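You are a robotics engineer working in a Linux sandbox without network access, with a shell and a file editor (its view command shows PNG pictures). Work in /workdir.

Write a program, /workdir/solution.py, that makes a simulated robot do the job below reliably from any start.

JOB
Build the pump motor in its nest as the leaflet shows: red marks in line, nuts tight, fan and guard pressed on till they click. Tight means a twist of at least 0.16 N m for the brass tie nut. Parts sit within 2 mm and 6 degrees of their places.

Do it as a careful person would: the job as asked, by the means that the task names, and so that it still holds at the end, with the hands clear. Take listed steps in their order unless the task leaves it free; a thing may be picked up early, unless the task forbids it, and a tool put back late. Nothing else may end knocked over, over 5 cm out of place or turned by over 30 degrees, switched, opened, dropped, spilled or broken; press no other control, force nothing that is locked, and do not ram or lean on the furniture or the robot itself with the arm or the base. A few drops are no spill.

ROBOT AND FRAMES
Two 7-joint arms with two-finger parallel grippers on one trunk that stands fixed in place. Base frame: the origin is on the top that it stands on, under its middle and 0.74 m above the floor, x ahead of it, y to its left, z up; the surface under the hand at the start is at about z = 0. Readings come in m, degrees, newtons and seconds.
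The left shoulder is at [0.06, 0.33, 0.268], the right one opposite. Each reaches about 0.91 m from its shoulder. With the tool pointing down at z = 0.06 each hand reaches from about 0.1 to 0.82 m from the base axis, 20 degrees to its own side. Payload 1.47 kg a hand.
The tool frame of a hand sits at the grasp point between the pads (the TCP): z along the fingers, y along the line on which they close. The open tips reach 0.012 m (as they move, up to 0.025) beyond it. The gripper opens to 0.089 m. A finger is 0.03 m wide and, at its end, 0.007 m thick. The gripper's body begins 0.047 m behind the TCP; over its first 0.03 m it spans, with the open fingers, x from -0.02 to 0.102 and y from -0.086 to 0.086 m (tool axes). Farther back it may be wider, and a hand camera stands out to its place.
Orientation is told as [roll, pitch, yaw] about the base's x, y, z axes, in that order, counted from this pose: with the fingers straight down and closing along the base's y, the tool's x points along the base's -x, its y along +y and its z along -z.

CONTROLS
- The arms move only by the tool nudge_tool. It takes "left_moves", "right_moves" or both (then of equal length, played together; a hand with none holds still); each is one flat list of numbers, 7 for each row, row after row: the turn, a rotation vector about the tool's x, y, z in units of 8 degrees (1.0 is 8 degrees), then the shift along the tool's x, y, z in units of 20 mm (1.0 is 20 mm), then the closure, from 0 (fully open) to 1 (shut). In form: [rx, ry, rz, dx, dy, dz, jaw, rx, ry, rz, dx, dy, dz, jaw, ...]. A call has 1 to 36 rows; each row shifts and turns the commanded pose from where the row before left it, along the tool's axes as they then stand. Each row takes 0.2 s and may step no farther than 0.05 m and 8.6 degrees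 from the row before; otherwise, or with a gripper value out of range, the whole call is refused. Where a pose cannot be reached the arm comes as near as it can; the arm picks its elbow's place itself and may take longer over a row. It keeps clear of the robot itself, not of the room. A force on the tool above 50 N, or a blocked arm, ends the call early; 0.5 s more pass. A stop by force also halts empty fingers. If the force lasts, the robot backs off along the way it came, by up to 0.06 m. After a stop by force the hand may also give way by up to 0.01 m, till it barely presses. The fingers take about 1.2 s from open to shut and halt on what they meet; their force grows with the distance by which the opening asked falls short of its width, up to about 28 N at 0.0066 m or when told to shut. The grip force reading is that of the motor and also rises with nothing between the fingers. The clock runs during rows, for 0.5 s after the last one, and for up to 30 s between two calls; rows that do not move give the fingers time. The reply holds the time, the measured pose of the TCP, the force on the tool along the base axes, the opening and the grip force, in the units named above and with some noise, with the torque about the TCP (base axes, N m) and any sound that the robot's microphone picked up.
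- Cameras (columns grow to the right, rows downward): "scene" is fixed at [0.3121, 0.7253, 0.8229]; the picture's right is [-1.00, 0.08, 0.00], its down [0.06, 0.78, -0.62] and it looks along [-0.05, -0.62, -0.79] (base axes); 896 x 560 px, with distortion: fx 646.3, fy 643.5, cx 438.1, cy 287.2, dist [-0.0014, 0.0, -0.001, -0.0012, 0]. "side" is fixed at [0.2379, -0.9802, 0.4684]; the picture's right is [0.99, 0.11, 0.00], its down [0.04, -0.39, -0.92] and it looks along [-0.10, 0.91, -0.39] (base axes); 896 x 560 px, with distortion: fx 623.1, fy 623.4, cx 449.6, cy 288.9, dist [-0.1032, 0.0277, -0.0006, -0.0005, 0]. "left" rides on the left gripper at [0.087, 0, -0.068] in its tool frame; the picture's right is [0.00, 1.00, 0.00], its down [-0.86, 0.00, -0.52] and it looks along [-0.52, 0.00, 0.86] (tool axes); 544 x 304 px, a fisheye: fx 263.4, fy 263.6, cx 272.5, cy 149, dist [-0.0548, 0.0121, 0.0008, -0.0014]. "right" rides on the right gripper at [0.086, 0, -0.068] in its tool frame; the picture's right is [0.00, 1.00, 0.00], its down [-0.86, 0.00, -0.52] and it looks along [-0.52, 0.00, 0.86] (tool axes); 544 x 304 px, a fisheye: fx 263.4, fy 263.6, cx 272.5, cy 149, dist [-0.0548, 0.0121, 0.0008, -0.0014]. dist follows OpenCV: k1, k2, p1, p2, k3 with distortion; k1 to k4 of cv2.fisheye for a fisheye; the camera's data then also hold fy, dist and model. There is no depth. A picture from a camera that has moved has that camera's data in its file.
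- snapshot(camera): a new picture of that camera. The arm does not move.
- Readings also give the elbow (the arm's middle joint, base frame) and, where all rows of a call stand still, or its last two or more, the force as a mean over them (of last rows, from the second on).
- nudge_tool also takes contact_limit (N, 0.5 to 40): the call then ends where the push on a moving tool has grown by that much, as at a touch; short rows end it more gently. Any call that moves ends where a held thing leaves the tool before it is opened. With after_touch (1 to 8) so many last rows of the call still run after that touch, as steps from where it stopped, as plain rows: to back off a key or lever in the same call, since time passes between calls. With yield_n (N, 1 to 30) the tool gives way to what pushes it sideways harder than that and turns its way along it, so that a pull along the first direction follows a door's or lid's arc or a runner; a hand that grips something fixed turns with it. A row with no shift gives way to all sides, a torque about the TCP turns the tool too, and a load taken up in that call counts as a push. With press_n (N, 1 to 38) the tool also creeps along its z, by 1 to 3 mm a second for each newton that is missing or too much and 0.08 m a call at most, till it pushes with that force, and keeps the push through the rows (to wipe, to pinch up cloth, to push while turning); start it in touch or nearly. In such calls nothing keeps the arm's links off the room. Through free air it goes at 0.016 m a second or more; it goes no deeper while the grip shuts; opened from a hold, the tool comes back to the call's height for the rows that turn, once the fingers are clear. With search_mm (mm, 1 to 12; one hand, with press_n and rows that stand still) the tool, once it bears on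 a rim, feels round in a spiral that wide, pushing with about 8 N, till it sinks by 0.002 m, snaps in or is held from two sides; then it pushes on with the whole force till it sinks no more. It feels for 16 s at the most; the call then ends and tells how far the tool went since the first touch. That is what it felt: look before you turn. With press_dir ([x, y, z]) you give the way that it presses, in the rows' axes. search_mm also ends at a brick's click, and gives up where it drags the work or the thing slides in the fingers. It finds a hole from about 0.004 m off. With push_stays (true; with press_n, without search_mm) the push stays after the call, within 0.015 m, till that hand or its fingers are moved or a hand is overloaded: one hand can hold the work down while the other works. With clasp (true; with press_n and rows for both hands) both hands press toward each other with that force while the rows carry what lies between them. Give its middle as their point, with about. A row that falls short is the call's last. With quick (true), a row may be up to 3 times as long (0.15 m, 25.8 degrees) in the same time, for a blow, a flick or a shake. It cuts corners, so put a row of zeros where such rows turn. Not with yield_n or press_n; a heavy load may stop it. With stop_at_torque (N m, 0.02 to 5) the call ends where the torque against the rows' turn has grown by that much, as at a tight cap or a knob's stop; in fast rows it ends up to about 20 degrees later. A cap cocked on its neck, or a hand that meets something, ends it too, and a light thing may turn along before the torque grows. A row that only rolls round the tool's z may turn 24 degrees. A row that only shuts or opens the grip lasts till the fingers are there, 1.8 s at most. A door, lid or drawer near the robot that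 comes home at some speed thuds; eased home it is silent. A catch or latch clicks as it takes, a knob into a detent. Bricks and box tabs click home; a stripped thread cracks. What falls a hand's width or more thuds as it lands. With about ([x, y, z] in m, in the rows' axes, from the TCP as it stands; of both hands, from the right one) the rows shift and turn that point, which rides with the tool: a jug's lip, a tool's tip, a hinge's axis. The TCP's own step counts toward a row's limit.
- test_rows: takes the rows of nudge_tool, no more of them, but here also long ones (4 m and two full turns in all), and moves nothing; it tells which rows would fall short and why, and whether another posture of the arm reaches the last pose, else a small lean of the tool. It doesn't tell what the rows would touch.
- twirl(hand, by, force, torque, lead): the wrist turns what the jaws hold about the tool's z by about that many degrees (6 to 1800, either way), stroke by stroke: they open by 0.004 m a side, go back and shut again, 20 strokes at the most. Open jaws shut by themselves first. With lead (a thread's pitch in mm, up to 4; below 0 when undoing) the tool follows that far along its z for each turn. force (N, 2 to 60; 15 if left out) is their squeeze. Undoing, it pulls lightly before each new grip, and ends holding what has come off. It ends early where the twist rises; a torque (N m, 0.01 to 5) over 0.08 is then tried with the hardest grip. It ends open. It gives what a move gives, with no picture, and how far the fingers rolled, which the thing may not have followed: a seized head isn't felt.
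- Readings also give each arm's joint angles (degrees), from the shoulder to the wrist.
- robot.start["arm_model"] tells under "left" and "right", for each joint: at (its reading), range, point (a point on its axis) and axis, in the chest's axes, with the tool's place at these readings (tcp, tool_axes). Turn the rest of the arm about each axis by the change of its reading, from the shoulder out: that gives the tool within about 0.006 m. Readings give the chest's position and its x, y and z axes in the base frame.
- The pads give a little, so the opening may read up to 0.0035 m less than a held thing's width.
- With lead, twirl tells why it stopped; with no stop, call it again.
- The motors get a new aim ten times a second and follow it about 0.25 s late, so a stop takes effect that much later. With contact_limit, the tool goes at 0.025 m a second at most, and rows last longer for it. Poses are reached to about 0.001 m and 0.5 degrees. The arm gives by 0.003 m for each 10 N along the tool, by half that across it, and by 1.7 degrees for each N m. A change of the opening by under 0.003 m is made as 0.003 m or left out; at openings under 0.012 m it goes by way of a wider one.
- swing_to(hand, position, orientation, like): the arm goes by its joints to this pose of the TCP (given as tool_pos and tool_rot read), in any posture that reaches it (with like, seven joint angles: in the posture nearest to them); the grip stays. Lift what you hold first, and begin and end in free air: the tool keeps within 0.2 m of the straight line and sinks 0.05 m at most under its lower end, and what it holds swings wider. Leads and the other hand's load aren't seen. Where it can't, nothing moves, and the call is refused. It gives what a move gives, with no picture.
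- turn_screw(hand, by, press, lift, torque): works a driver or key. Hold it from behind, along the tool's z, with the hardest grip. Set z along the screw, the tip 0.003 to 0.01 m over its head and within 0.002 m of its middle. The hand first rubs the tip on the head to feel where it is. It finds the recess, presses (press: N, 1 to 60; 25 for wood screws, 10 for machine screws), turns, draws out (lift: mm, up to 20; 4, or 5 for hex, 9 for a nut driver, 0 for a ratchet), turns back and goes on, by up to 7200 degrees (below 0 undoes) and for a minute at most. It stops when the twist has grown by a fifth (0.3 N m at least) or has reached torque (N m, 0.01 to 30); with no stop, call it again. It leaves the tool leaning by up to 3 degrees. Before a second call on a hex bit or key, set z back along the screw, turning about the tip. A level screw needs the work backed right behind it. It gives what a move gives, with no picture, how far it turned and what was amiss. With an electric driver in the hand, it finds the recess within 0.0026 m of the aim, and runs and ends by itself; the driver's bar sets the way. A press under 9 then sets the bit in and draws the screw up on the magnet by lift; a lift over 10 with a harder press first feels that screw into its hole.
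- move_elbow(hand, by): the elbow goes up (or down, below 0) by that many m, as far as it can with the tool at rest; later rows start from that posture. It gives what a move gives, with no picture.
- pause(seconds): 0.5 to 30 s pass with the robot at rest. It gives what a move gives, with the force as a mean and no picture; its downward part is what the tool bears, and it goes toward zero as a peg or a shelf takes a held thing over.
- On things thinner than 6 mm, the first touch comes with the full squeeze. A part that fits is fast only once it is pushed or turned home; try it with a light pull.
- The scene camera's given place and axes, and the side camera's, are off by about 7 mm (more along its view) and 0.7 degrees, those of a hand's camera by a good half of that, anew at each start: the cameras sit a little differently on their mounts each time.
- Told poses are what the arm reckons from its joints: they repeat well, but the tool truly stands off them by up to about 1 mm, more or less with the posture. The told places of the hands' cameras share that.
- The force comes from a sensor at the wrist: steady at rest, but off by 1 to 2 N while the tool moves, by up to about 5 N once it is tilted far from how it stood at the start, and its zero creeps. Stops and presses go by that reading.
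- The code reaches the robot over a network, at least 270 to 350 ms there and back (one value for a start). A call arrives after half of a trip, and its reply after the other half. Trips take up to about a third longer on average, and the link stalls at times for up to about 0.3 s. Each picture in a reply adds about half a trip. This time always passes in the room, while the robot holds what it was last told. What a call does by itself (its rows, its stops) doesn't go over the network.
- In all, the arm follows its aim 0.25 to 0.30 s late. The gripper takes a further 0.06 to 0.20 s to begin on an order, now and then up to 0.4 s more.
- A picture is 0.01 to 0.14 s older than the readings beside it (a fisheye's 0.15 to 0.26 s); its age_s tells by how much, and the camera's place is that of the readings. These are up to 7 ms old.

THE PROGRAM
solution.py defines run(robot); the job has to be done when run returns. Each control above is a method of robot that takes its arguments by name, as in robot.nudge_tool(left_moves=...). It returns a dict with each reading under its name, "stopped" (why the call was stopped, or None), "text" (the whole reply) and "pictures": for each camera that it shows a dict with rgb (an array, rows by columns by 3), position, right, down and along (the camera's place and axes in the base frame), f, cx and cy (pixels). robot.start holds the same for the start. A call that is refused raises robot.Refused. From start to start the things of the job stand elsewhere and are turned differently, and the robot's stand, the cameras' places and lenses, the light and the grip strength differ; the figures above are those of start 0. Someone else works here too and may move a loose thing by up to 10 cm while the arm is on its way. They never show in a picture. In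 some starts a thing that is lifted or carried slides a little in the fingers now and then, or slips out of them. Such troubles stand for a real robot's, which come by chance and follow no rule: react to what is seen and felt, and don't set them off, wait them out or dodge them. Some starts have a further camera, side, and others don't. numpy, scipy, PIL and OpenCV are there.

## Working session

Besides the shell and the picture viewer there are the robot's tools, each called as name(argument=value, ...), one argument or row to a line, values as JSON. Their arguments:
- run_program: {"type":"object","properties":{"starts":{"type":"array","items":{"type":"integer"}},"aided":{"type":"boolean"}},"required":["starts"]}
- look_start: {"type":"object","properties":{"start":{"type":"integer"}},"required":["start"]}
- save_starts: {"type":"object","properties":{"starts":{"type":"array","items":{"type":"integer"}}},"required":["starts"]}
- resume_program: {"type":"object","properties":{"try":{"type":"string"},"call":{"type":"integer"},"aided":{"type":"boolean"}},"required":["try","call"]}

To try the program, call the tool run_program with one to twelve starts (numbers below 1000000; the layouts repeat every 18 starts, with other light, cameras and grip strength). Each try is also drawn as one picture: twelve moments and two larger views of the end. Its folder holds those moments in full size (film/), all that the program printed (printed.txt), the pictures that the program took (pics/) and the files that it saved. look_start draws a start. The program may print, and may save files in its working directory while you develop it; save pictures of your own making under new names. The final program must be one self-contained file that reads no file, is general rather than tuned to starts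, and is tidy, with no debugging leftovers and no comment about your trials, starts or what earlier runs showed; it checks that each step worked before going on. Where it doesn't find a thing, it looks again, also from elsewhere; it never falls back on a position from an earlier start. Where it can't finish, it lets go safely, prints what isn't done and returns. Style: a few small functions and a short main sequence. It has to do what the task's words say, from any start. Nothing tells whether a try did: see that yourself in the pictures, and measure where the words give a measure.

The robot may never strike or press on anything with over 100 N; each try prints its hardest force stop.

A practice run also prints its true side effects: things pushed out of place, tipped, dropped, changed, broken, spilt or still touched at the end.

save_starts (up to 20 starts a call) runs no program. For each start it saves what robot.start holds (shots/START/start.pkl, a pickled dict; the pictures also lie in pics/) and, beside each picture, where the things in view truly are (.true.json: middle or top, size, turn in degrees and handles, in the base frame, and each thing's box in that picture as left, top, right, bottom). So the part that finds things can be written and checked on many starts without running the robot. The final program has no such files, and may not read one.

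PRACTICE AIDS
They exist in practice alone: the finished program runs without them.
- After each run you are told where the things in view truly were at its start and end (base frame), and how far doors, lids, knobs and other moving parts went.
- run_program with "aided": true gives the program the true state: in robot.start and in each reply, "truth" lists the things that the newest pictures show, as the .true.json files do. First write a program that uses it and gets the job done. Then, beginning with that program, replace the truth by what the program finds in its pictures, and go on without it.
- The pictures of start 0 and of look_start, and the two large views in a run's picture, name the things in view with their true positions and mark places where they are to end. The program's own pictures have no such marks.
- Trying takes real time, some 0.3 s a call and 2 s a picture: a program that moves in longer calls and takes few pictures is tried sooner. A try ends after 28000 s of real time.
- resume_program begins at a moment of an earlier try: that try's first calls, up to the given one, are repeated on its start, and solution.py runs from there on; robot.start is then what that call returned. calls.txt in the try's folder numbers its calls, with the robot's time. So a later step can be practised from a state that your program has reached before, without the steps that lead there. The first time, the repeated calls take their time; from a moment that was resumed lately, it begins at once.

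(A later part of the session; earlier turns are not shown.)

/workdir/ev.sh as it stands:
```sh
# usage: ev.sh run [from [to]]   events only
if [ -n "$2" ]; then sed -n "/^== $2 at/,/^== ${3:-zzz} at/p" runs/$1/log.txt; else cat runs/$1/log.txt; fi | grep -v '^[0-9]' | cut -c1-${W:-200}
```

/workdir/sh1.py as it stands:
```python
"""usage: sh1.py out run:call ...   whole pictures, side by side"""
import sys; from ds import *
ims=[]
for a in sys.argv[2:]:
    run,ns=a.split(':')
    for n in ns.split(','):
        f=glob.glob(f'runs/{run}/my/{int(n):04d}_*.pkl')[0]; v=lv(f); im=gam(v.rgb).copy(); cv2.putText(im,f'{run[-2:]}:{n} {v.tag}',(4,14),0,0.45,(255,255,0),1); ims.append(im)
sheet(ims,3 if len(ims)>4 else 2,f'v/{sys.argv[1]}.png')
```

View /workdir/runs/020_start117/film.png

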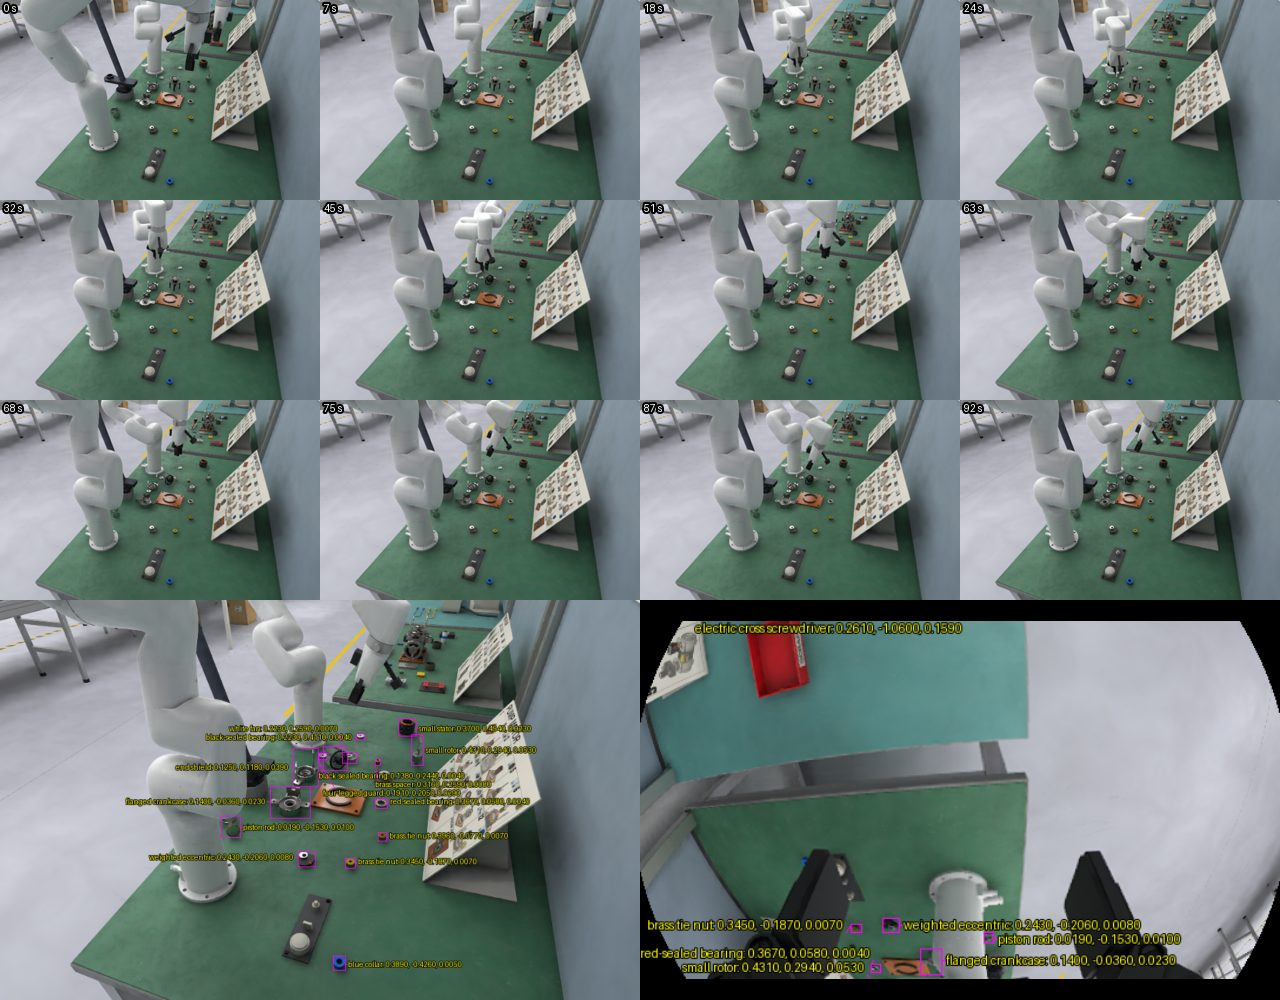

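```bash
cd /workdir; sh ev.sh 019_start87 s6 s8 | cut -c1-250; grep "twirl" runs/019_start87/log.txt runs/019_start80/log.txt runs/019_start76/log.txt | cut -d: -f2- | sed 's/ r\[.*\] g/ g/' | cut -c1-330; grep -A1 VERIFY runs/019_start80/log.txt | cut -c1-300|head; python sh1.py a 019_start88:447 019_start82:352,355,363
```

```text
== s6 at call 439 cpu 55
OVER nut right rank 1 lean -20 heading -120 crowd 0.01
CONFIRM 1.88 nut [-1.4 -414.2 -0.1] y-0 t0 ERR -0.4,-0.2,-0.1
CONFIRM 0.64 nut [-3.6 -418.6 -4.8] y-2 t25 ERR -2.6,-4.6,-4.8
PRINT Trying again: the brass tie nut lies otherwise than it seemed.
OVER nut right rank 2 lean 56 heading 65 crowd 0.01
CONFIRM 1.21 nut [-2.7 -419.0 -4.3] y-2 t24 ERR -1.7,-5.0,-4.3
CONFIRM 1.79 nut [-2.1 -415.7 2.0] y-1 t6 ERR -1.1,-1.7,2.0
PRINT Trying again: the brass tie nut lies otherwise than it seemed.
OVER nut right rank 1 lean -34 heading -120 crowd 0.01
CONFIRM 1.53 nut [-3.7 -417.8 1.9] y-1 t7 ERR -2.7,-3.8,1.9
CONFIRM 0.19 nut [-16.3 -422.5 2.0] y-1 t7 ERR -15.3,-8.5,2.0
PRINT Trying again: the brass tie nut is not where it was.
INSPECT nut [-0.003 -0.417] 1.85 nut [-0.6 -414.0 -0.0] y-0 t0 ERR 0.4,-0.0,-0.0
LOCATED nut [-0.6 -414.0 -0.0] y-0 t0 ERR 0.4,-0.0,-0.0
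OVER nut right rank 1 lean -20 heading -120 crowd 0.0
CONFIRM 1.81 nut [-1.6 -414.1 -0.1] y-0 t0 ERR -0.6,-0.1,-0.1
PRINT Trying again: the right hand was held up on its way down.
OVER nut right rank 1 lean -20 heading -120 crowd 0.0
CONFIRM 1.80 nut [-1.4 -413.8 -0.1] y-0 t0 ERR -0.4,0.2,-0.1
CONFIRM 0.58 nut [-5.0 -420.9 -0.1] y-0 t0 ERR -4.0,-6.9,-0.1
PRINT Trying again: the brass tie nut lies otherwise than it seemed.
OVER nut right rank 1 lean -20 heading -120 crowd 0.0
CONFIRM 1.84 nut [-1.5 -414.3 -0.2] y-0 t0 ERR -0.5,-0.3,-0.2
CONFIRM 0.37 nut [-3.9 -419.4 -0.2] y-0 t0 ERR -2.9,-5.4,-0.2
PRINT Trying again: the brass tie nut is not where it was.
INSPECT nut [-0.002 -0.414] 1.88 nut [-0.5 -414.0 -0.0] y-0 t0 ERR 0.5,0.0,-0.0
LOCATED nut [-0.5 -414.0 -0.0] y-0 t0 ERR 0.5,0.0,-0.0
OVER nut right rank 1 lean -20 heading -105 crowd 0.0
CONFIRM 1.91 nut [-1.4 -414.1 -0.1] y-0 t0 ERR -0.4,-0.1,-0.1
CONFIRM 1.73 nut [-1.4 -414.0 -0.2] y-0 t0 ERR -0.4,-0.0,-0.2
TAKEN right nut [-25.0 -447.5 94.2] y-0 t0 ERR 0.0,-0.5,0.2
OVER nut right rank 0 lean 0 heading 31 crowd 0.0
CONFIRM 1.69 nut [360.6 -149.9 0.0] y-134 t0 ERR 0.6,0.1,0.0
CONFIRM 1.76 nut [360.5 -149.8 0.2] y-134 t0 ERR 0.5,0.2,0.2
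TAKEN right nut [361.3 -149.2 95.0] y-134 t0 ERR 0.3,0.8,-0.0
LOAD [-0.2 -0.3  0.1] nut [248.4 -211.1 144.2] y-121 t0 ERR 0.4,-0.1,0.2
MOTOR 0.55 [-0.3 -0.2] -0.0
MOTOR 0.59 [-0.2 -0.1] 0.2
HOME [ 248.2 -210.   106.9]
MOTOR 0.46 [0.1 0.3] 0.2
SEATED nut True TRUE shiel -1.1,0.8 z10 y-180 t0; black -1.1,0.8 z21 y-136 t0; stato -1.1,0.8 z18 y-4 t0; rotor -1.1,0.8 z17 y172 t0; space -1.1,0.8 z56 y-123 t0; crank -1.1,-0.2 z51 y0 t0; nut -1.4,4
== s7 at call 593 cpu 61
OVER nut right rank 0 lean 0 heading -30 crowd 0.0
CONFIRM 1.85 nut [347.8 -526.6 0.0] y0 t0 ERR -0.2,-0.6,0.0
CONFIRM 1.78 nut [347.9 -526.5 0.1] y-0 t0 ERR -0.1,-0.5,0.1
TAKEN right nut [347.6 -526.2 94.0] y-0 t0 ERR 0.6,-0.2,0.0
LOAD [0.2 0.  0. ] nut [160.5 -209.5 144.5] y119 t0 ERR 0.5,0.5,0.5
MOTOR 0.53 [0.6 1.3] 0.3
MOTOR 0.47 [0.7 1.5] -0.1
HOME [ 160.6 -207.9  106.6]
PRINT Trying again: the brass tie nut stuck 7 mm short of its seat.
OVER nut right rank 0 lean 0 heading 61 crowd 0.0
CONFIRM 1.87 nut [260.1 30.1 0.1] y91 t0 ERR 0.1,0.1,0.1
CONFIRM 1.80 nut [260.3 30.2 -0.1] y91 t0 ERR 0.3,0.2,-0.1
TAKEN right nut [260.5 30.1 94.1] y91 t0 ERR 0.5,0.1,0.1
LOAD [-0.4 -0.3  0.1] nut [159.9 -209.2 144.1] y44 t0 ERR -0.1,-0.2,0.1
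MOTOR 0.69 [ 0.1 -0.8] 0.0
MOTOR 0.60 [ 0.5 -0.7] -0.1
HOME [ 162.2 -208.7  107.2]
MOTOR 0.44 [-0.9 -1.3] -0.5
SEATED nut False TRUE shiel 0.6,-0.1 z10 y179 t0; black 0.6,-0.1 z21 y-137 t0; stato 0.6,-1.1 z18 y-5 t0; rotor 0.6,-0.1 z17 y171 t0; space 0.6,-0.1 z56 y-124 t0; crank 0.6,-0.3 z51 y-1 t0; nut 1.3,43
MOTOR 0.48 [-0.  -0.1] -1.2
MOTOR 0.52 [-0.1 -0.2] -1.1
TIGHT True
MOTOR 0.46 [-0.3 -0.6] -1.1
MOTOR 0.38 [0.  0.1] -0.6
TIGHT False
MOTOR 0.52 [-0.  -0.3] -0.1
MOTOR 0.40 [0.  0.1] 0.1
TIGHT False
MOTOR 0.47 [ 0.2 -0.3] 1.2
MOTOR 0.38 [ 0.1 -0.1] 1.5
TIGHT False
MOTOR 0.41 [0.6 0.7] -0.2
MOTOR 0.39 [0.6 0.2] 0.0
TIGHT False
MOTOR 0.48 [ 0.  -0.4] -2.0
MOTOR 0.46 [ 0.  -0.1] -1.8
TIGHT True
== s8 at call 768 cpu 64
587 1060.7 twirl r by=1800 force=15 lead=1.0 p[248.5 -209.6 110.0] g31.6  fingers rolled: 1100.0 | strokes: 7
588 1110.8 twirl r by=700.0 force=15 lead=1.0 p[249.2 -209.0 107.0] g31.6  fingers rolled: 700.0 | strokes: 5
661 1286.5 twirl r by=1800 force=15 lead=1.0 p[162.2 -206.5 114.5] g20.8  fingers rolled: 171.0 | strokes: 8 | stopped: the arm has no room for the strokes
680 1373.3 twirl r by=900 force=15 torque=0.24 lead=1.0 p[248.1 -211.0 103.6] g31.3  fingers rolled: 612.0 | strokes: 7 | stopped: the twist at the wrist rose to the torque asked for
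696 1439.7 twirl r by=900 force=15 torque=0.24 lead=1.0 p[160.6 -207.8 108.1] g20.8  fingers rolled: 109.0 | strokes: 7 | stopped: the arm has no room for the strokes
713 1499.9 twirl r by=900 force=15 torque=0.24 lead=1.0 p[160.6 -208.2 107.4] g20.5  fingers rolled: 67.0 | strokes: 6 | stopped: the arm has no room for the strokes
730 1570.0 twirl r by=900 force=15 torque=0.24 lead=1.0 p[161.6 -207.6 108.9] g20.8  fingers rolled: 109.0 | strokes: 7 | stopped: the arm has no room for the strokes
747 1661.9 twirl r by=900 force=15 torque=0.24 lead=1.0 p[161.2 -208.2 108.5] g31.3  fingers rolled: 293.0 | strokes: 9
764 1732.0 twirl r by=900 force=15 torque=0.24 lead=1.0 p[161.4 -207.5 107.3] g31.3  fingers rolled: 79.0 | strokes: 7 | stopped: the twist at the wrist rose to the torque asked for
427 841.8 twirl r by=1800 force=15 lead=1.0 p[299.9 -160.9 110.2] g32.0  fingers rolled: 1110.0 | strokes: 7
428 891.0 twirl r by=690.0 force=15 lead=1.0 p[298.7 -160.7 108.9] g32.0  fingers rolled: 690.0 | strokes: 5
460 1002.2 twirl r by=1800 force=15 lead=1.0 p[209.8 -158.6 109.7] g31.6  fingers rolled: 1100.0 | strokes: 7
461 1052.0 twirl r by=700.0 force=15 lead=1.0 p[209.7 -159.1 108.5] g31.6  fingers rolled: 700.0 | strokes: 5
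480 1118.1 twirl r by=900 force=15 torque=0.24 lead=1.0 p[297.8 -161.5 106.8] g31.6  fingers rolled: 441.0 | strokes: 5 | stopped: the twist at the wrist rose to the torque asked for
496 1152.6 twirl r by=90 force=15 torque=0.17 lead=1.0 p[298.1 -161.5 107.7] g32.0  fingers rolled: 1.0 | strokes: 2 | stopped: the twist at the wrist rose to the torque asked for
511 1202.5 twirl r by=900 force=15 torque=0.24 lead=1.0 p[210.5 -158.4 106.3] g31.6  fingers rolled: 218.0 | strokes: 4 | stopped: it turns too hard, or the strokes slip, at about 0.19 N m
526 1236.7 twirl r by=90 force=15 torque=0.17 lead=1.0 p[211.2 -158.6 108.0] g31.6  fingers rolled: 10.0 | strokes: 2 | stopped: the twist at the wrist rose to the torque asked for
510 1000.8 twirl r by=1800 force=15 lead=1.0 p[248.4 91.7 111.5] g31.5  fingers rolled: 1070.0 | strokes: 7
511 1059.4 twirl r by=730.0 force=15 lead=1.0 p[248.3 90.9 109.2] g31.5  fingers rolled: 730.0 | strokes: 6
542 1164.1 twirl r by=1800 force=15 lead=1.0 p[159.9 90.3 109.9] g31.5  fingers rolled: 1050.0 | strokes: 7
543 1222.6 twirl r by=750.0 force=15 lead=1.0 p[159.9 90.2 108.4] g31.5  fingers rolled: 750.0 | strokes: 6
562 1284.2 twirl r by=900 force=15 torque=0.24 lead=1.0 p[248.5 88.4 105.5] g31.5  fingers rolled: 454.0 | strokes: 5 | stopped: the twist at the wrist rose to the torque asked for
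579 1336.2 twirl r by=900 force=15 torque=0.24 lead=1.0 p[160.2 91.9 106.0] g31.5  fingers rolled: 255.0 | strokes: 4 | stopped: it turns too hard, or the strokes slip, at about 0.21 N m
VERIFY ce: 0.0
right_joint angles: [33.0, -24.0, 2.5, 162.0, 1.6, 42.1, -5.6]
--
VERIFY e: 0.1
right_joint angles: [45.1, -41.7, 4.2, 172.7, 4.0, 49.2, 24.1]
```

View /workdir/v/a.png

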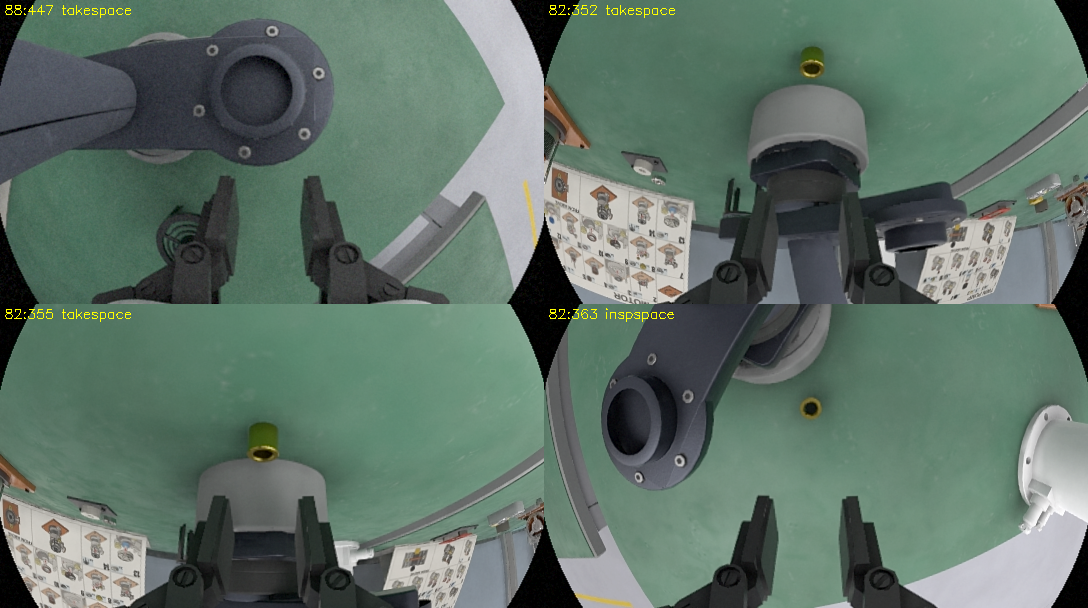

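```bash
cd /workdir; for r in 79 80 87; do sh ev.sh 019_start$r s11 s12 | cut -c1-130 | grep -v "^MOTOR"; done; sh ev.sh 019_start76 s11 s12 | cut -c1-150| grep -v "^MOTOR"; grep -h "SEATED.*False" runs/019_*/log.txt | cut -c1-30; grep -h "^MARK" runs/019_*/log.txt | tr '\n' ';' | sed 's/MARK//g; s/true//g; s/np.float64//g'
```

```text
== s11 at call 733 cpu 73
OVER rod right rank 0 lean -10 heading -91 crowd 0.0
CONFIRM 1.24 rod [276.3 -434.1 3.1] y-91 t10 ERR -0.7,0.4,-0.2 y-0.6
CONFIRM 1.08 rod [276.5 -434.2 2.9] y-90 t10 ERR -0.5,0.3,-0.4 y-0.4
TAKEN right rod [276.0 -434.3 101.5] y-90 t9 ERR -0.4,0.2,98.2 y-1.5
LOAD [ 0.4  4.7 -4.9] rod [254.3 -152.6 152.7] y-93 t1 ERR 0.0,3.8,149.4 y-0.6
PRINT Trying again: the piston rod slid in the fingers.
OVER rod right rank 0 lean -10 heading 65 crowd 0.0
CONFIRM 1.39 rod [221.3 13.6 3.5] y66 t10 ERR 0.4,-0.2,0.2 y-0.5
CONFIRM 1.32 rod [221.4 13.7 3.8] y66 t10 ERR 0.4,-0.1,0.5 y-0.5
TAKEN right rod [220.7 13.5 104.1] y65 t10 ERR -0.2,0.7,100.8 y-0.5
LOAD [ 0.2 -0.  -0.1] rod [254.3 -156.8 156.8] y-92 t0 ERR 0.0,-1.3,153.5 y-0.1
HOME [ 253.8 -156.7  113.9]
SEATED rod False TRUE shiel 0.4,-0.0 z10 y-179 t0; black -0.6,-0.1 z72 y-94 t0; black 0.4,-0.0 z21 y-132 t0; stato -0.6,-0.1 z18 y
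MARK 1.4 true [1.1, -2.9]
== s12 at call 798 cpu 75
== s11 at call 665 cpu 58
OVER rod right rank 0 lean 10 heading -81 crowd 0.0
CONFIRM 1.34 rod [221.2 -590.8 3.3] y99 t10 ERR 0.2,-1.1,-0.0 y0.1
CONFIRM 1.29 rod [221.2 -590.8 3.7] y99 t10 ERR 0.2,-1.1,0.4 y0.4
TAKEN right rod [221.0 -592.3 103.6] y100 t10 ERR 0.0,-0.5,100.3 y0.7
LOAD [-0.5 -6.  -6.8] rod [254.1 -162.9 150.8] y-92 t5 ERR 0.1,-6.5,147.5 y0.5
PRINT Trying again: the piston rod slid in the fingers.
OVER rod right rank 0 lean -10 heading 95 crowd 0.0
CONFIRM 1.25 rod [239.6 66.6 3.3] y95 t10 ERR 0.3,0.2,0.0 y0.3
CONFIRM 1.20 rod [239.5 66.6 3.2] y95 t10 ERR 0.2,0.2,-0.1 y0.1
TAKEN right rod [240.4 67.3 103.3] y95 t10 ERR 0.1,-0.1,100.0 y0.2
LOAD [ 0.5  0.2 -0.1] rod [255.3 -156.6 157.0] y-92 t0 ERR 0.0,-1.1,153.7 y-0.1
HOME [ 254.2 -156.8  113.5]
SEATED rod False TRUE shiel 0.3,0.5 z10 y1 t0; black 0.3,0.5 z21 y-12 t0; black -0.7,0.4 z72 y-89 t0; stato 0.3,0.5 z18 y14 t0; ro
MARK -0.3 true [-1.3, -2.3]
== s12 at call 774 cpu 61
== s11 at call 866 cpu 67
OVER rod right rank 0 lean 10 heading 10 crowd 0.0
CONFIRM 1.34 rod [263.2 -448.8 3.8] y-170 t10 ERR 1.4,-0.4,0.5 y-0.1
CONFIRM 1.32 rod [263.3 -448.8 4.2] y-170 t10 ERR 1.6,-0.4,0.9 y-0.1
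TAKEN right rod [298.3 -469.4 103.6] y-170 t9 ERR 1.5,-0.0,100.3 y-0.0
LOAD [-0.  -6.1 -7.1] rod [206.2 -212.9 150.6] y-92 t5 ERR 0.6,-4.4,147.3 y-0.6
PRINT Trying again: the piston rod slid in the fingers.
OVER rod right rank 0 lean -10 heading 33 crowd 0.0
CONFIRM 1.12 rod [258.2 67.5 3.4] y34 t10 ERR 0.0,0.6,0.1 y0.4
CONFIRM 1.11 rod [258.3 67.5 3.7] y34 t10 ERR 0.2,0.6,0.4 y0.4
TAKEN right rod [258.4 67.9 102.5] y34 t10 ERR 0.2,1.0,99.2 y0.5
LOAD [-0.2 -0.4  0.3] rod [206.1 -207.2 156.7] y-92 t0 ERR -0.2,-1.7,153.4 y0.2
HOME [ 205.7 -206.3  114.4]
SEATED rod False TRUE shiel 0.3,-1.5 z10 y-176 t0; black 0.3,-1.5 z21 y-131 t0; black 0.3,-1.5 z72 y-114 t3; stato 0.3,-2.5 z18 y1
MARK 6.1 true [6.1, 1.1]
MARK 0.4 true [0.1, 1.1]
== s12 at call 989 cpu 70
== s11 at call 680 cpu 92
OVER rod right rank 0 lean -10 heading 10 crowd 0.49
CONFIRM 1.22 rod [283.8 -299.7 3.4] y10 t10 ERR -0.4,-1.1,0.1 y0.3
CONFIRM 1.20 rod [283.9 -299.8 3.9] y10 t10 ERR -0.3,-1.2,0.6 y0.1
PRINT Trying again: the fingers didn't close on the piston rod.
OVER rod right rank 0 lean 10 heading -170 crowd 0.38
CONFIRM 1.24 rod [283.2 -298.9 4.0] y10 t10 ERR -1.0,-0.3,0.7 y-0.5
CONFIRM 1.11 rod [283.6 -298.7 3.3] y9 t10 ERR -0.6,-0.1,0.0 y-0.6
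PRINT Trying again: the fingers didn't close on the piston rod.
OVER rod left rank 0 lean -10 heading 9 crowd 0.48
CONFIRM 1.29 rod [284.6 -298.7 3.4] y10 t10 ERR 0.4,-0.1,0.1 y-0.3
CONFIRM 1.13 rod [284.7 -298.6 3.9] y10 t10 ERR 0.5,-0.0,0.6 y-0.1
PRINT Trying again: the fingers didn't close on the piston rod.
OVER rod left rank 0 lean 10 heading -170 crowd 0.36
CONFIRM 0.34 rod [284.8 -297.9 4.1] y12 t10 ERR -2.7,19.7,0.8 y14.3
PRINT Trying again: the piston rod is not where it was.
- swing_to REFUSED it found no way there; nothing moved {'position': [0.289, -0.298, 0.17], 'like': [66.73, 47.03, 0.0, 57.74, 9.631, 77.76, -105.601]
- swing_to REFUSED it found no way there; nothing moved {'position': [0.289, -0.298, 0.22], 'like': [66.569, 47.804, 0.0, 48.28, 9.424, 86.352, -104.3
INSPECT rod [ 0.286 -0.298] 1.32 rod [286.8 -317.4 3.4] y-2 t10 ERR -0.7,0.3,0.1 y-0.4
LOCATED rod [286.8 -317.4 3.4] y-2 t10 ERR -0.7,0.3,0.1 y-0.4
OVER rod right rank 0 lean -10 heading -2 crowd 0.4
CONFIRM 1.14 rod [286.8 -317.8 3.3] y-2 t10 ERR -0.6,-0.1,0.0 y-0.1
CONFIRM 1.15 rod [286.8 -317.9 3.7] y-2 t10 ERR -0.6,-0.3,0.4 y-0.1
TAKEN right rod [286.5 -318.1 102.8] y-2 t10 ERR -1.0,0.2,99.5 y2.1
LOAD [-0.3 -0.6 -0. ] rod [205.6 92.4 156.9] y-91 t0 ERR -0.3,-1.1,153.6 y1.9
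HOME [205.7  93.1 114.9]
SEATED rod True TRUE shiel 0.2,0.6 z10 y-1 t0; black 0.2,0.6 z21 y-138 t0; black 0.2,-0.4 z72 y30 t0; stato 0.2,-0.4 z18 y33 t0; rotor 0.2,-0.4 z17 y-
MARK -0.9 true [-1.6, -2.6]
== s12 at call 767 cpu 96
SEATED space False TRUE shiel 
SEATED black False TRUE shiel 
SEATED rotor False TRUE shiel 
SEATED rod False TRUE shiel 0.
SEATED rod False TRUE shiel 0.
SEATED space False TRUE shiel 
SEATED eccen False TRUE shiel 
SEATED rod False TRUE shiel -0
SEATED nut False TRUE shiel 0.
SEATED black False TRUE shiel 
SEATED eccen False TRUE shiel 
SEATED rod False TRUE shiel 0.
 -0.8  [-1.6, -2.6]; -0.3  [-0.6, -2.6]; -0.9  [-1.6, -2.6]; -0.4  [-0.6, -2.6]; -1.4  [-2.9, -2.9]; -3.9  [-2.9, -2.9]; 0.2  [1.1, -2.9]; 1.4  [1.1, -2.9]; 1.1  [1.1, -2.9]; 3.2  [0.7, -2.3]; -1.7  [-3.3, -2.3]; -2.8  [-3.3, -2.3]; -1.0  [-1.3, -2.3]; -0.3  [-1.3, -2.3]; -0.3  [-1.3, -2.3]; -0.0  [-1.8, -1.8]; -2.1  [-2.8, -1.8]; -2.8  [-2.8, -1.8]; -1.3  [-0.8, -1.8]; 0.2  [-0.8, -1.8]; -1.2  [-0.9, -1.9]; -2.1  [-0.9, -1.9]; 6.1  [6.1, 1.1]; 0.4  [0.1, 1.1]; -2.1  [0.1, 1.1];
```

```bash
cd /workdir; wc -l src/*; cat src/p0* src/p1* src/p2*
```

```text
  102 src/p0_head.py
  158 src/p1_view.py
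  124 src/p2_fit.py
  212 src/p3_parts.py
  123 src/p3z_rec.py
  221 src/p4_arm.py
  260 src/p5_cell.py
  203 src/p6_see.py
  177 src/p7_plan.py
  294 src/p8_do.py
 1874 total
"""Builds the pump motor in its nest, part by part, as the leaflet shows."""
import copy
import functools
import itertools
import re
from dataclasses import dataclass, field

import cv2
import numpy as np
from numpy.linalg import inv, norm
from scipy import ndimage
from scipy.spatial.transform import Rotation

MM = 0.001
UP = np.array([0.0, 0.0, 1.0])


class Mishap(Exception):
    """Something went otherwise than planned; the step can be tried again."""


class Trouble(Exception):
    """The job can't go on."""


# ---------------------------------------------------------------- geometry

def turn(axis, degrees):
    """The rotation by so many degrees about a unit axis."""
    return cv2.Rodrigues(np.radians(degrees) * np.asarray(axis, float))[0]


def wrap(degrees, period=360.0):
    return (degrees + period / 2) % period - period / 2


def direction(degrees):
    return np.array([np.cos(np.radians(degrees)), np.sin(np.radians(degrees)), 0.0])


def bearing(vector):
    return float(np.degrees(np.arctan2(vector[1], vector[0])))


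def apart(a, b):
    """The distance of two points as seen from above."""
    return float(np.hypot(a[0] - b[0], a[1] - b[1]))


def frame(position=(0, 0, 0), axes=np.eye(3)):
    pose = np.eye(4)
    pose[:3, :3], pose[:3, 3] = axes, position
    return pose


def upright(position, yaw=0.0):
    return frame(position, turn(UP, yaw))


def shifted(pose, shift):
    return frame(pose[:3, 3] + shift, pose[:3, :3])


def backed(pose, distance):
    return pose @ frame([0, 0, -distance])


def carry(pose, points):
    """Points of a frame, told in the frame that its pose is given in. Many poses give many sets of points."""
    origin = pose[:3, 3] if pose.ndim == 2 else pose[:, None, :3, 3]
    return np.asarray(points, float) @ pose[..., :3, :3].swapaxes(-1, -2) + origin


def motions(values):
    """Many poses from shifts (mm) and rotation vectors (degrees)."""
    poses = np.tile(np.eye(4), (len(values), 1, 1))
    poses[:, :3, :3], poses[:, :3, 3] = Rotation.from_rotvec(values[:, 3:], degrees=True).as_matrix(), values[:, :3] * MM
    return poses


def lattice(x=(0,), y=(0,), z=(0,), roll=(0,), pitch=(0,), yaw=(0,)):
    """The poses for all combinations of these shifts (mm) and turns (degrees)."""
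    return motions(np.array(list(itertools.product(x, y, z, roll, pitch, yaw)), float))


def yaw_of(pose):
    return bearing(pose[:3, 0])


def tilt_of(pose):
    return float(np.degrees(np.arccos(np.clip(pose[2, 2], -1, 1))))


def lean_of(up):
    """The pitch of a hand from the way up as told in its own frame."""
    return float(np.degrees(np.arctan2(up[0], -up[2])))


def tool_pose(position, heading, pitch=0.0):
    """Fingers down, the camera toward the heading, the fingers pitched toward the camera."""
    return frame(position, turn(UP, heading) @ turn([0, 1, 0], -pitch) @ np.diag([1.0, -1.0, -1.0]))


# ---------------------------------------------------------------- pictures

METAL, BLACK, BRASS, COPPER, RED, BLUE, SHADOW, SHADE, BENCH = range(9)
PALETTE = np.array([(92, 89, 87), (34, 34, 34), (100, 86, 27), (95, 50, 25), (125, 42, 45),
                    (28, 79, 153), (14, 19, 14), (37, 53, 43), (50, 75, 60)], np.float32)


def tone(rgb):
    """Redness, blueness and brightness, counted from the bench's in steps that tell parts apart."""
    red, green, blue = np.moveaxis(np.log((rgb + 6) / (PALETTE[BENCH] + 6)), -1, 0)
    tones = np.stack([(red - green) / 0.4, (blue - green) / 0.45, green / 1.2], -1)
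    return np.clip(tones, [-1.5, -2, -1], [2.7, 2, 0.2]).astype(np.float32)


def cleared(tones):
    plate = np.clip(2 - norm((tones - [0.97, 0.45, -0.5]) / [0.4, 0.4, 0.3], axis=-1), 0, 1)
    nest = np.clip(2 - norm((tones - [2.1, -0.45, 0]) / [0.6, 0.35, 0.6], axis=-1), 0, 1)
    return (tones * (1 - 0.85 * np.maximum(plate, nest)[..., None])).astype(np.float32)


def told_place(picture):
    axes = np.array([picture["right"], picture["down"], picture["along"]], float).T
    return frame(picture["position"], Rotation.from_matrix(axes).as_matrix())


class View:
    """A picture with its lens and place, and the arm that took it."""

    def __init__(self, picture, arm=None):
        self.picture, self.arm = picture, arm
        self.rgb = np.asarray(picture["rgb"])
        self.pose = arm.pose @ arm.mount if arm else told_place(picture)
        self.usable = np.zeros(self.rgb.shape[:2], np.float32)
        self.usable[2:-2, 2:-2] = 1
        if arm:
            self.tool = arm.pose
            rows, columns = np.indices(self.usable.shape)
            self.usable[np.hypot(columns - picture["cx"], rows - picture["cy"]) > picture["f"]] = 0
            for corners in finger_boxes(arm.gap):
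                outline = cv2.convexHull(self.pixels(carry(self.tool, corners)).astype(np.int32))
                cv2.fillConvexPoly(self.usable, outline, 0)
                cv2.polylines(self.usable, [outline], True, 0, 5)

    @property
    def eye(self):
        return self.pose[:3, 3]

    def blurred(self, pixels):
        return cv2.GaussianBlur(self.rgb.astype(np.float32), (0, 0), pixels)

    def slopes(self):
        return [cv2.Scharr(self.blurred(0.6), -1, *order) / 32 for order in ((1, 0), (0, 1))]

    def tones(self):
        """The picture's tones, balanced by the bench in it."""
        rgb = self.blurred(0.5)
        greenish = (norm(tone(rgb)[..., :2], axis=-1) < 0.55) & (rgb[..., 1] > 35) & (self.usable > 0)
        return tone(rgb * (PALETTE[BENCH] * 1.12 / np.median(rgb[greenish], 0) if greenish.sum() > 500 else 1))

    def cleared(self):
        """The tones with the nest and the dark fixture plates taken for bench."""
        return cleared(self.tones)

    def hide(self, balls):
        """Leaves out what lies behind these balls."""
        distances = norm(balls[:, :3] - self.eye, axis=1)
        ahead = (balls[:, :3] - self.eye) @ self.pose[:3, 2] > 0.2 * distances
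        sizes = self.picture["f"] * np.arcsin(np.minimum(balls[:, 3] / distances, 0.9))
        for pixel, size in zip(self.pixels(balls[ahead, :3]), sizes[ahead]):
            cv2.circle(self.usable, np.round(pixel).astype(int), round(size), 0, -1)

    def bare(self, points):
        """Whether the bench's green shows at these points, and whether they are in the picture at all."""
        pixels = self.pixels(points)
        return norm(sample(self.tones, pixels)[..., :2], axis=-1) < 0.5, sample(self.usable, pixels) > 0.99

    def pixels(self, points, pose=None):
        pose = self.pose if pose is None else pose
        x, y, z = np.moveaxis((points - pose[:3, 3]) @ pose[:3, :3], -1, 0)
        lens, k = self.picture, self.picture["dist"]
        off = np.hypot(x, y) + 1e-12
        angle = np.arctan2(off, z)
        if lens["model"] == "fisheye":
            t = np.minimum(angle, 1.5)
            scale = t * np.polyval([*k[3::-1], 1], t * t) / off
            x, y = x * scale, y * scale
        else:
            scale = np.tan(np.minimum(angle, 0.85)) / off
            x, y = x * scale, y * scale
            r2 = x * x + y * y
            gain = 1 + r2 * (k[0] + r2 * (k[1] + r2 * k[4]))
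            x, y = (x * gain + 2 * k[2] * x * y + k[3] * (r2 + 2 * x * x),
                    y * gain + 2 * k[3] * x * y + k[2] * (r2 + 2 * y * y))
        return np.stack([lens["f"] * x + lens["cx"], lens["fy"] * y + lens["cy"]], -1)


def sample(image, pixels, how=cv2.INTER_LINEAR):
    """The image's values at pixel places of any shape; zero outside it."""
    flat = pixels.reshape(-1, 2).astype(np.float32)
    padded = np.concatenate([flat, np.zeros((-len(flat) % 256, 2), np.float32)]).reshape(-1, 256, 2)
    values = cv2.remap(image, padded, None, how).reshape(-1, *image.shape[2:])
    return values[:len(flat)].reshape(*pixels.shape[:-1], *image.shape[2:])


def grid(middle, half, step):
    """Points of a level square, indexed by x and then y."""
    steps = np.arange(-round(half / step), round(half / step) + 1) * step
    x, y = np.meshgrid(steps, steps, indexing="ij")
    return np.asarray(middle) + np.stack([x, y, 0 * x], -1)


def redness(rgb):
    """Above zero on the orange nest, below it on the green bench."""
    return (rgb[..., 0] - rgb[..., 1]) / (rgb[..., 0] + rgb[..., 1] + 20)


def spot_nest(views):
    """The nest's rough pose, with x toward the wall, or None."""
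    step = 5 * MM
    points = grid([0.3, 0, 8 * MM], 0.55, step)
    layers = []
    for view in views:
        pixels = view.pixels(points)
        layers.append(np.clip(sample(redness(view.blurred(0.5)) * view.usable, pixels) / 0.1, -1, 1))
    best = (0.0, None)
    for yaw in range(-88, 90, 4):
        x, y, _ = np.moveaxis(np.abs(grid([0, 0, 0], 0.11, step) @ turn(UP, yaw)), -1, 0)
        beyond = np.maximum(x - 65 * MM, y - 52 * MM)
        inside, around = (beyond < 0) & (np.hypot(x, y) > 40 * MM), (beyond > 0) & (beyond < 18 * MM)
        kernel = (inside / inside.sum() - around / around.sum()).astype(np.float32) / 2
        score = sum(np.maximum(cv2.filter2D(layer, -1, kernel), 0) ** 3 for layer in layers)
        peak = np.unravel_index(score.argmax(), score.shape)
        if score[peak] > best[0]:
            best = (score[peak], upright(points[peak] * [1, 1, 0], yaw))
    return best


def fit_leaflet(views, nest):
    """The pose behind the nest at which the foot of the leaflet's face stands out best from the bench, and its score."""
    deep, wide, high = LEAFLET
    aside, up = (each.ravel() for each in np.meshgrid(np.linspace(-0.245, 0.245, 22), (-0.09, -0.03, 0.03, 0.1, 0.2)))
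    points = np.column_stack([(up - 1) * deep / 2 + np.minimum(up, 0) * deep, aside, np.maximum(up, 0) * high])
    inside, dice = (up > 0) & (np.abs(aside) < wide / 2), np.random.default_rng(0)
    middle, spreads = np.array([320, 0, 0, 0, 0, 0.0]), np.array([25, 55, 0, 0, 0, 10.0])
    for _ in range(8):
        values = dice.normal(middle, spreads, (400, 6))
        poses, scores = nest @ motions(values), 0
        for view in views:
            bare, seen = view.bare(carry(poses, points))
            shares = [np.sum((seen * (bare - 0.5))[:, zone], 1) / zone.sum() for zone in (inside, ~inside)]
            scores = scores + np.maximum(shares[1] - shares[0], 0) ** 2
        best = values[np.argsort(-scores)[:30]]
        middle, spreads = best.mean(0), 0.3 * spreads + 0.8 * best.std(0)
    return scores.max(), poses[scores.argmax()]

# ---------------------------------------------------------------- fitting outlines to pictures

# An outline is rows of: x, y, z of a point on a level edge, and x, y of the way across that edge.

def rim(radius, z, middle=(0, 0), span=(0, 360)):
    """A round edge; sizes in mm."""
    count = int(np.ceil((span[1] - span[0]) / 360 * np.clip(3 * radius, 12, 60)))
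    out = np.array([direction(span[0] + (span[1] - span[0]) * (i + 0.5) / count)[:2] for i in range(count)])
    return np.column_stack([(middle + radius * out) * MM, np.full(count, z * MM), out])


def edge(start, end, z):
    """A straight edge; sizes in mm."""
    run = np.subtract(end, start)
    count = int(np.ceil(np.hypot(*run) / 2.5))
    points = start + run * (np.arange(count)[:, None] + 0.5) / count
    return np.column_stack([points * MM, np.full(count, z * MM), np.tile([run[1], -run[0]] / np.hypot(*run), (count, 1))])


def mirrored(*outlines, signs=((1, 1), (1, -1))):
    outline = np.concatenate(outlines)
    return np.concatenate([outline * [x, y, 1, x, y] for x, y in signs])


def placed(outline, pose):
    return np.column_stack([carry(pose, outline[:, :3]), outline[:, 3:] @ pose[:2, :2].T])


ALL_ROUND = ((1, 1), (1, -1), (-1, 1), (-1, -1))


def edge_strength(view, pixels, normals):
    """How sharply the colour changes along the normals."""
    across = sum(sample(slope, pixels) * normals[..., i:i + 1] for i, slope in enumerate(view.slopes))
    return np.sqrt(np.mean(across ** 2, -1)) * (sample(view.usable, pixels) > 0.99)


def project_outline(view, camera, poses, outline):
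    """The pixels of an outline's points, and the picture's directions across it, at one pose or many."""
    ahead = outline[:, :3] + 0.2 * MM * np.cross(UP, np.c_[outline[:, 3:], 0 * outline[:, 0]])
    pixels = view.pixels(carry(poses, outline[:, :3]), camera)
    along = view.pixels(carry(poses, ahead), camera) - pixels
    return pixels, along[..., ::-1] * [1, -1] / (norm(along, axis=-1, keepdims=True) + 1e-9)


def nearest_edges(view, pixels, normals, reach):
    """How far along its normal each pixel is from a strong edge, and how much that edge counts."""
    steps = np.arange(-np.ceil(2 * reach) - 1, np.ceil(2 * reach) + 2) / 2
    strength = edge_strength(view, pixels[:, None] + steps[:, None] * normals[:, None], normals[:, None])
    before, here, after = strength[:, :-2], strength[:, 1:-1], strength[:, 2:]
    peaks = (here >= before) & (here > after) & (before > 0) & (after > 0)
    worth = peaks * here ** 2 / (here ** 2 + 16) * np.exp(-(steps[1:-1] / reach) ** 2)
    best = np.arange(len(pixels)), worth.argmax(1)
    between = (after - before)[best] / (2 * np.maximum((2 * here - before - after)[best], 1e-6))
    return steps[1:-1][best[1]] + np.clip(between, -1, 1) / 2, worth[best]


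def fit_outline(views, outline, placing, spreads, reaches):
    """The values that lay an outline best on the edges in the views, and the share of it that lies on one.

    placing(values, view) gives the camera's and the part's pose; spreads tell how far from zero the values may be."""
    spreads = np.array(spreads, float)
    values = np.zeros(len(spreads))
    for reach in reaches:
        normal, pull, support, seen = np.diag(0.25 / spreads ** 2), -0.25 * values / spreads ** 2, 0, 0
        for view in views:
            pixels, normals = project_outline(view, *placing(values, view), outline)
            misses, weights = nearest_edges(view, pixels, normals, reach)
            slopes = []
            for nudge in np.diag(spreads * 0.01):
                camera, pose = placing(values + nudge, view)
                slopes.append(np.sum((view.pixels(carry(pose, outline[:, :3]), camera) - pixels) * normals, 1))
            slopes = np.array(slopes) / (spreads[:, None] * 0.01)
            support += np.sum(weights * (np.abs(misses) < 0.8))
            seen += np.sum(sample(view.usable, pixels))
            weights /= 1 + (2.5 * misses / reach) ** 2
            normal, pull = normal + slopes * weights @ slopes.T, pull + slopes @ (weights * misses)
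        values = values + np.linalg.solve(normal, pull)
    return values, support / max(seen, len(outline) / 2)


def small_motion(values):
    """A pose from a shift (m) and a rotation vector (degrees)."""
    return frame(values[:3], turn(values[3:6], 1))


def scan_outline(views, outline, poses):
    """Of many like poses, the one at which most of an outline lies on edges."""
    scores = np.zeros(len(poses))
    for view, some in itertools.product(views, np.array_split(np.arange(len(poses)), 1 + len(poses) // 200)):
        strength = edge_strength(view, *project_outline(view, view.pose, poses[some], outline))
        scores[some] += np.mean(strength / (strength + 5), 1)
    return poses[scores.argmax()]


def fit_pose(views, outline, pose, spreads, reaches=(3, 2, 1.5, 1, 1)):
    """The worth and the pose of the best fit near a given pose. Spreads are in mm and degrees."""
    values, worth = fit_outline(views, outline, lambda values, view: (view.pose, pose @ small_motion(values)),
                                np.multiply(spreads, [MM] * 3 + [1] * 3), reaches)
    return worth, pose @ small_motion(values)


PLATE = mirrored(edge((67.35, 0), (67.35, 50), 10), edge((63, 54.55), (0, 54.55), 10), signs=ALL_ROUND)
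NEST = np.concatenate([PLATE, mirrored(
    rim(40, 18, span=(27, 90)), rim(33.3, 18, span=(27, 90)), rim(31.5, 10, span=(27, 90)),
    rim(4.5, 11, middle=(58, 45)), signs=ALL_ROUND)])


def calibrate(views, nest):
    """From views of the nest: a hand camera's true place on the hand, the nest's pose, and the fit's worth."""
    mount = views[0].arm.mount
    nearby = nest @ lattice(x=range(-22, 23, 2), y=range(-22, 23, 2), yaw=range(-10, 11, 2))
    found = [scan_outline([view], NEST, nearby) for view in views]
    nest = upright(np.median([pose[:3, 3] for pose in found], 0), np.median([yaw_of(pose) for pose in found]))

    def placing(values, view):
        return view.tool @ mount @ small_motion(values), nest @ upright([*values[6:8], 0], values[8])

    for outline, reaches in ((PLATE, (14, 10, 8, 6, 4, 3)), (NEST, (3, 2, 1.5, 1, 1, 1))):
        values, worth = fit_outline(views, outline, placing, [5 * MM] * 3 + [0.6] * 3 + [5 * MM] * 2 + [2], reaches)
        mount, nest = mount @ small_motion(values), placing(values, views[0])[1]
    return mount, nest, worth
```

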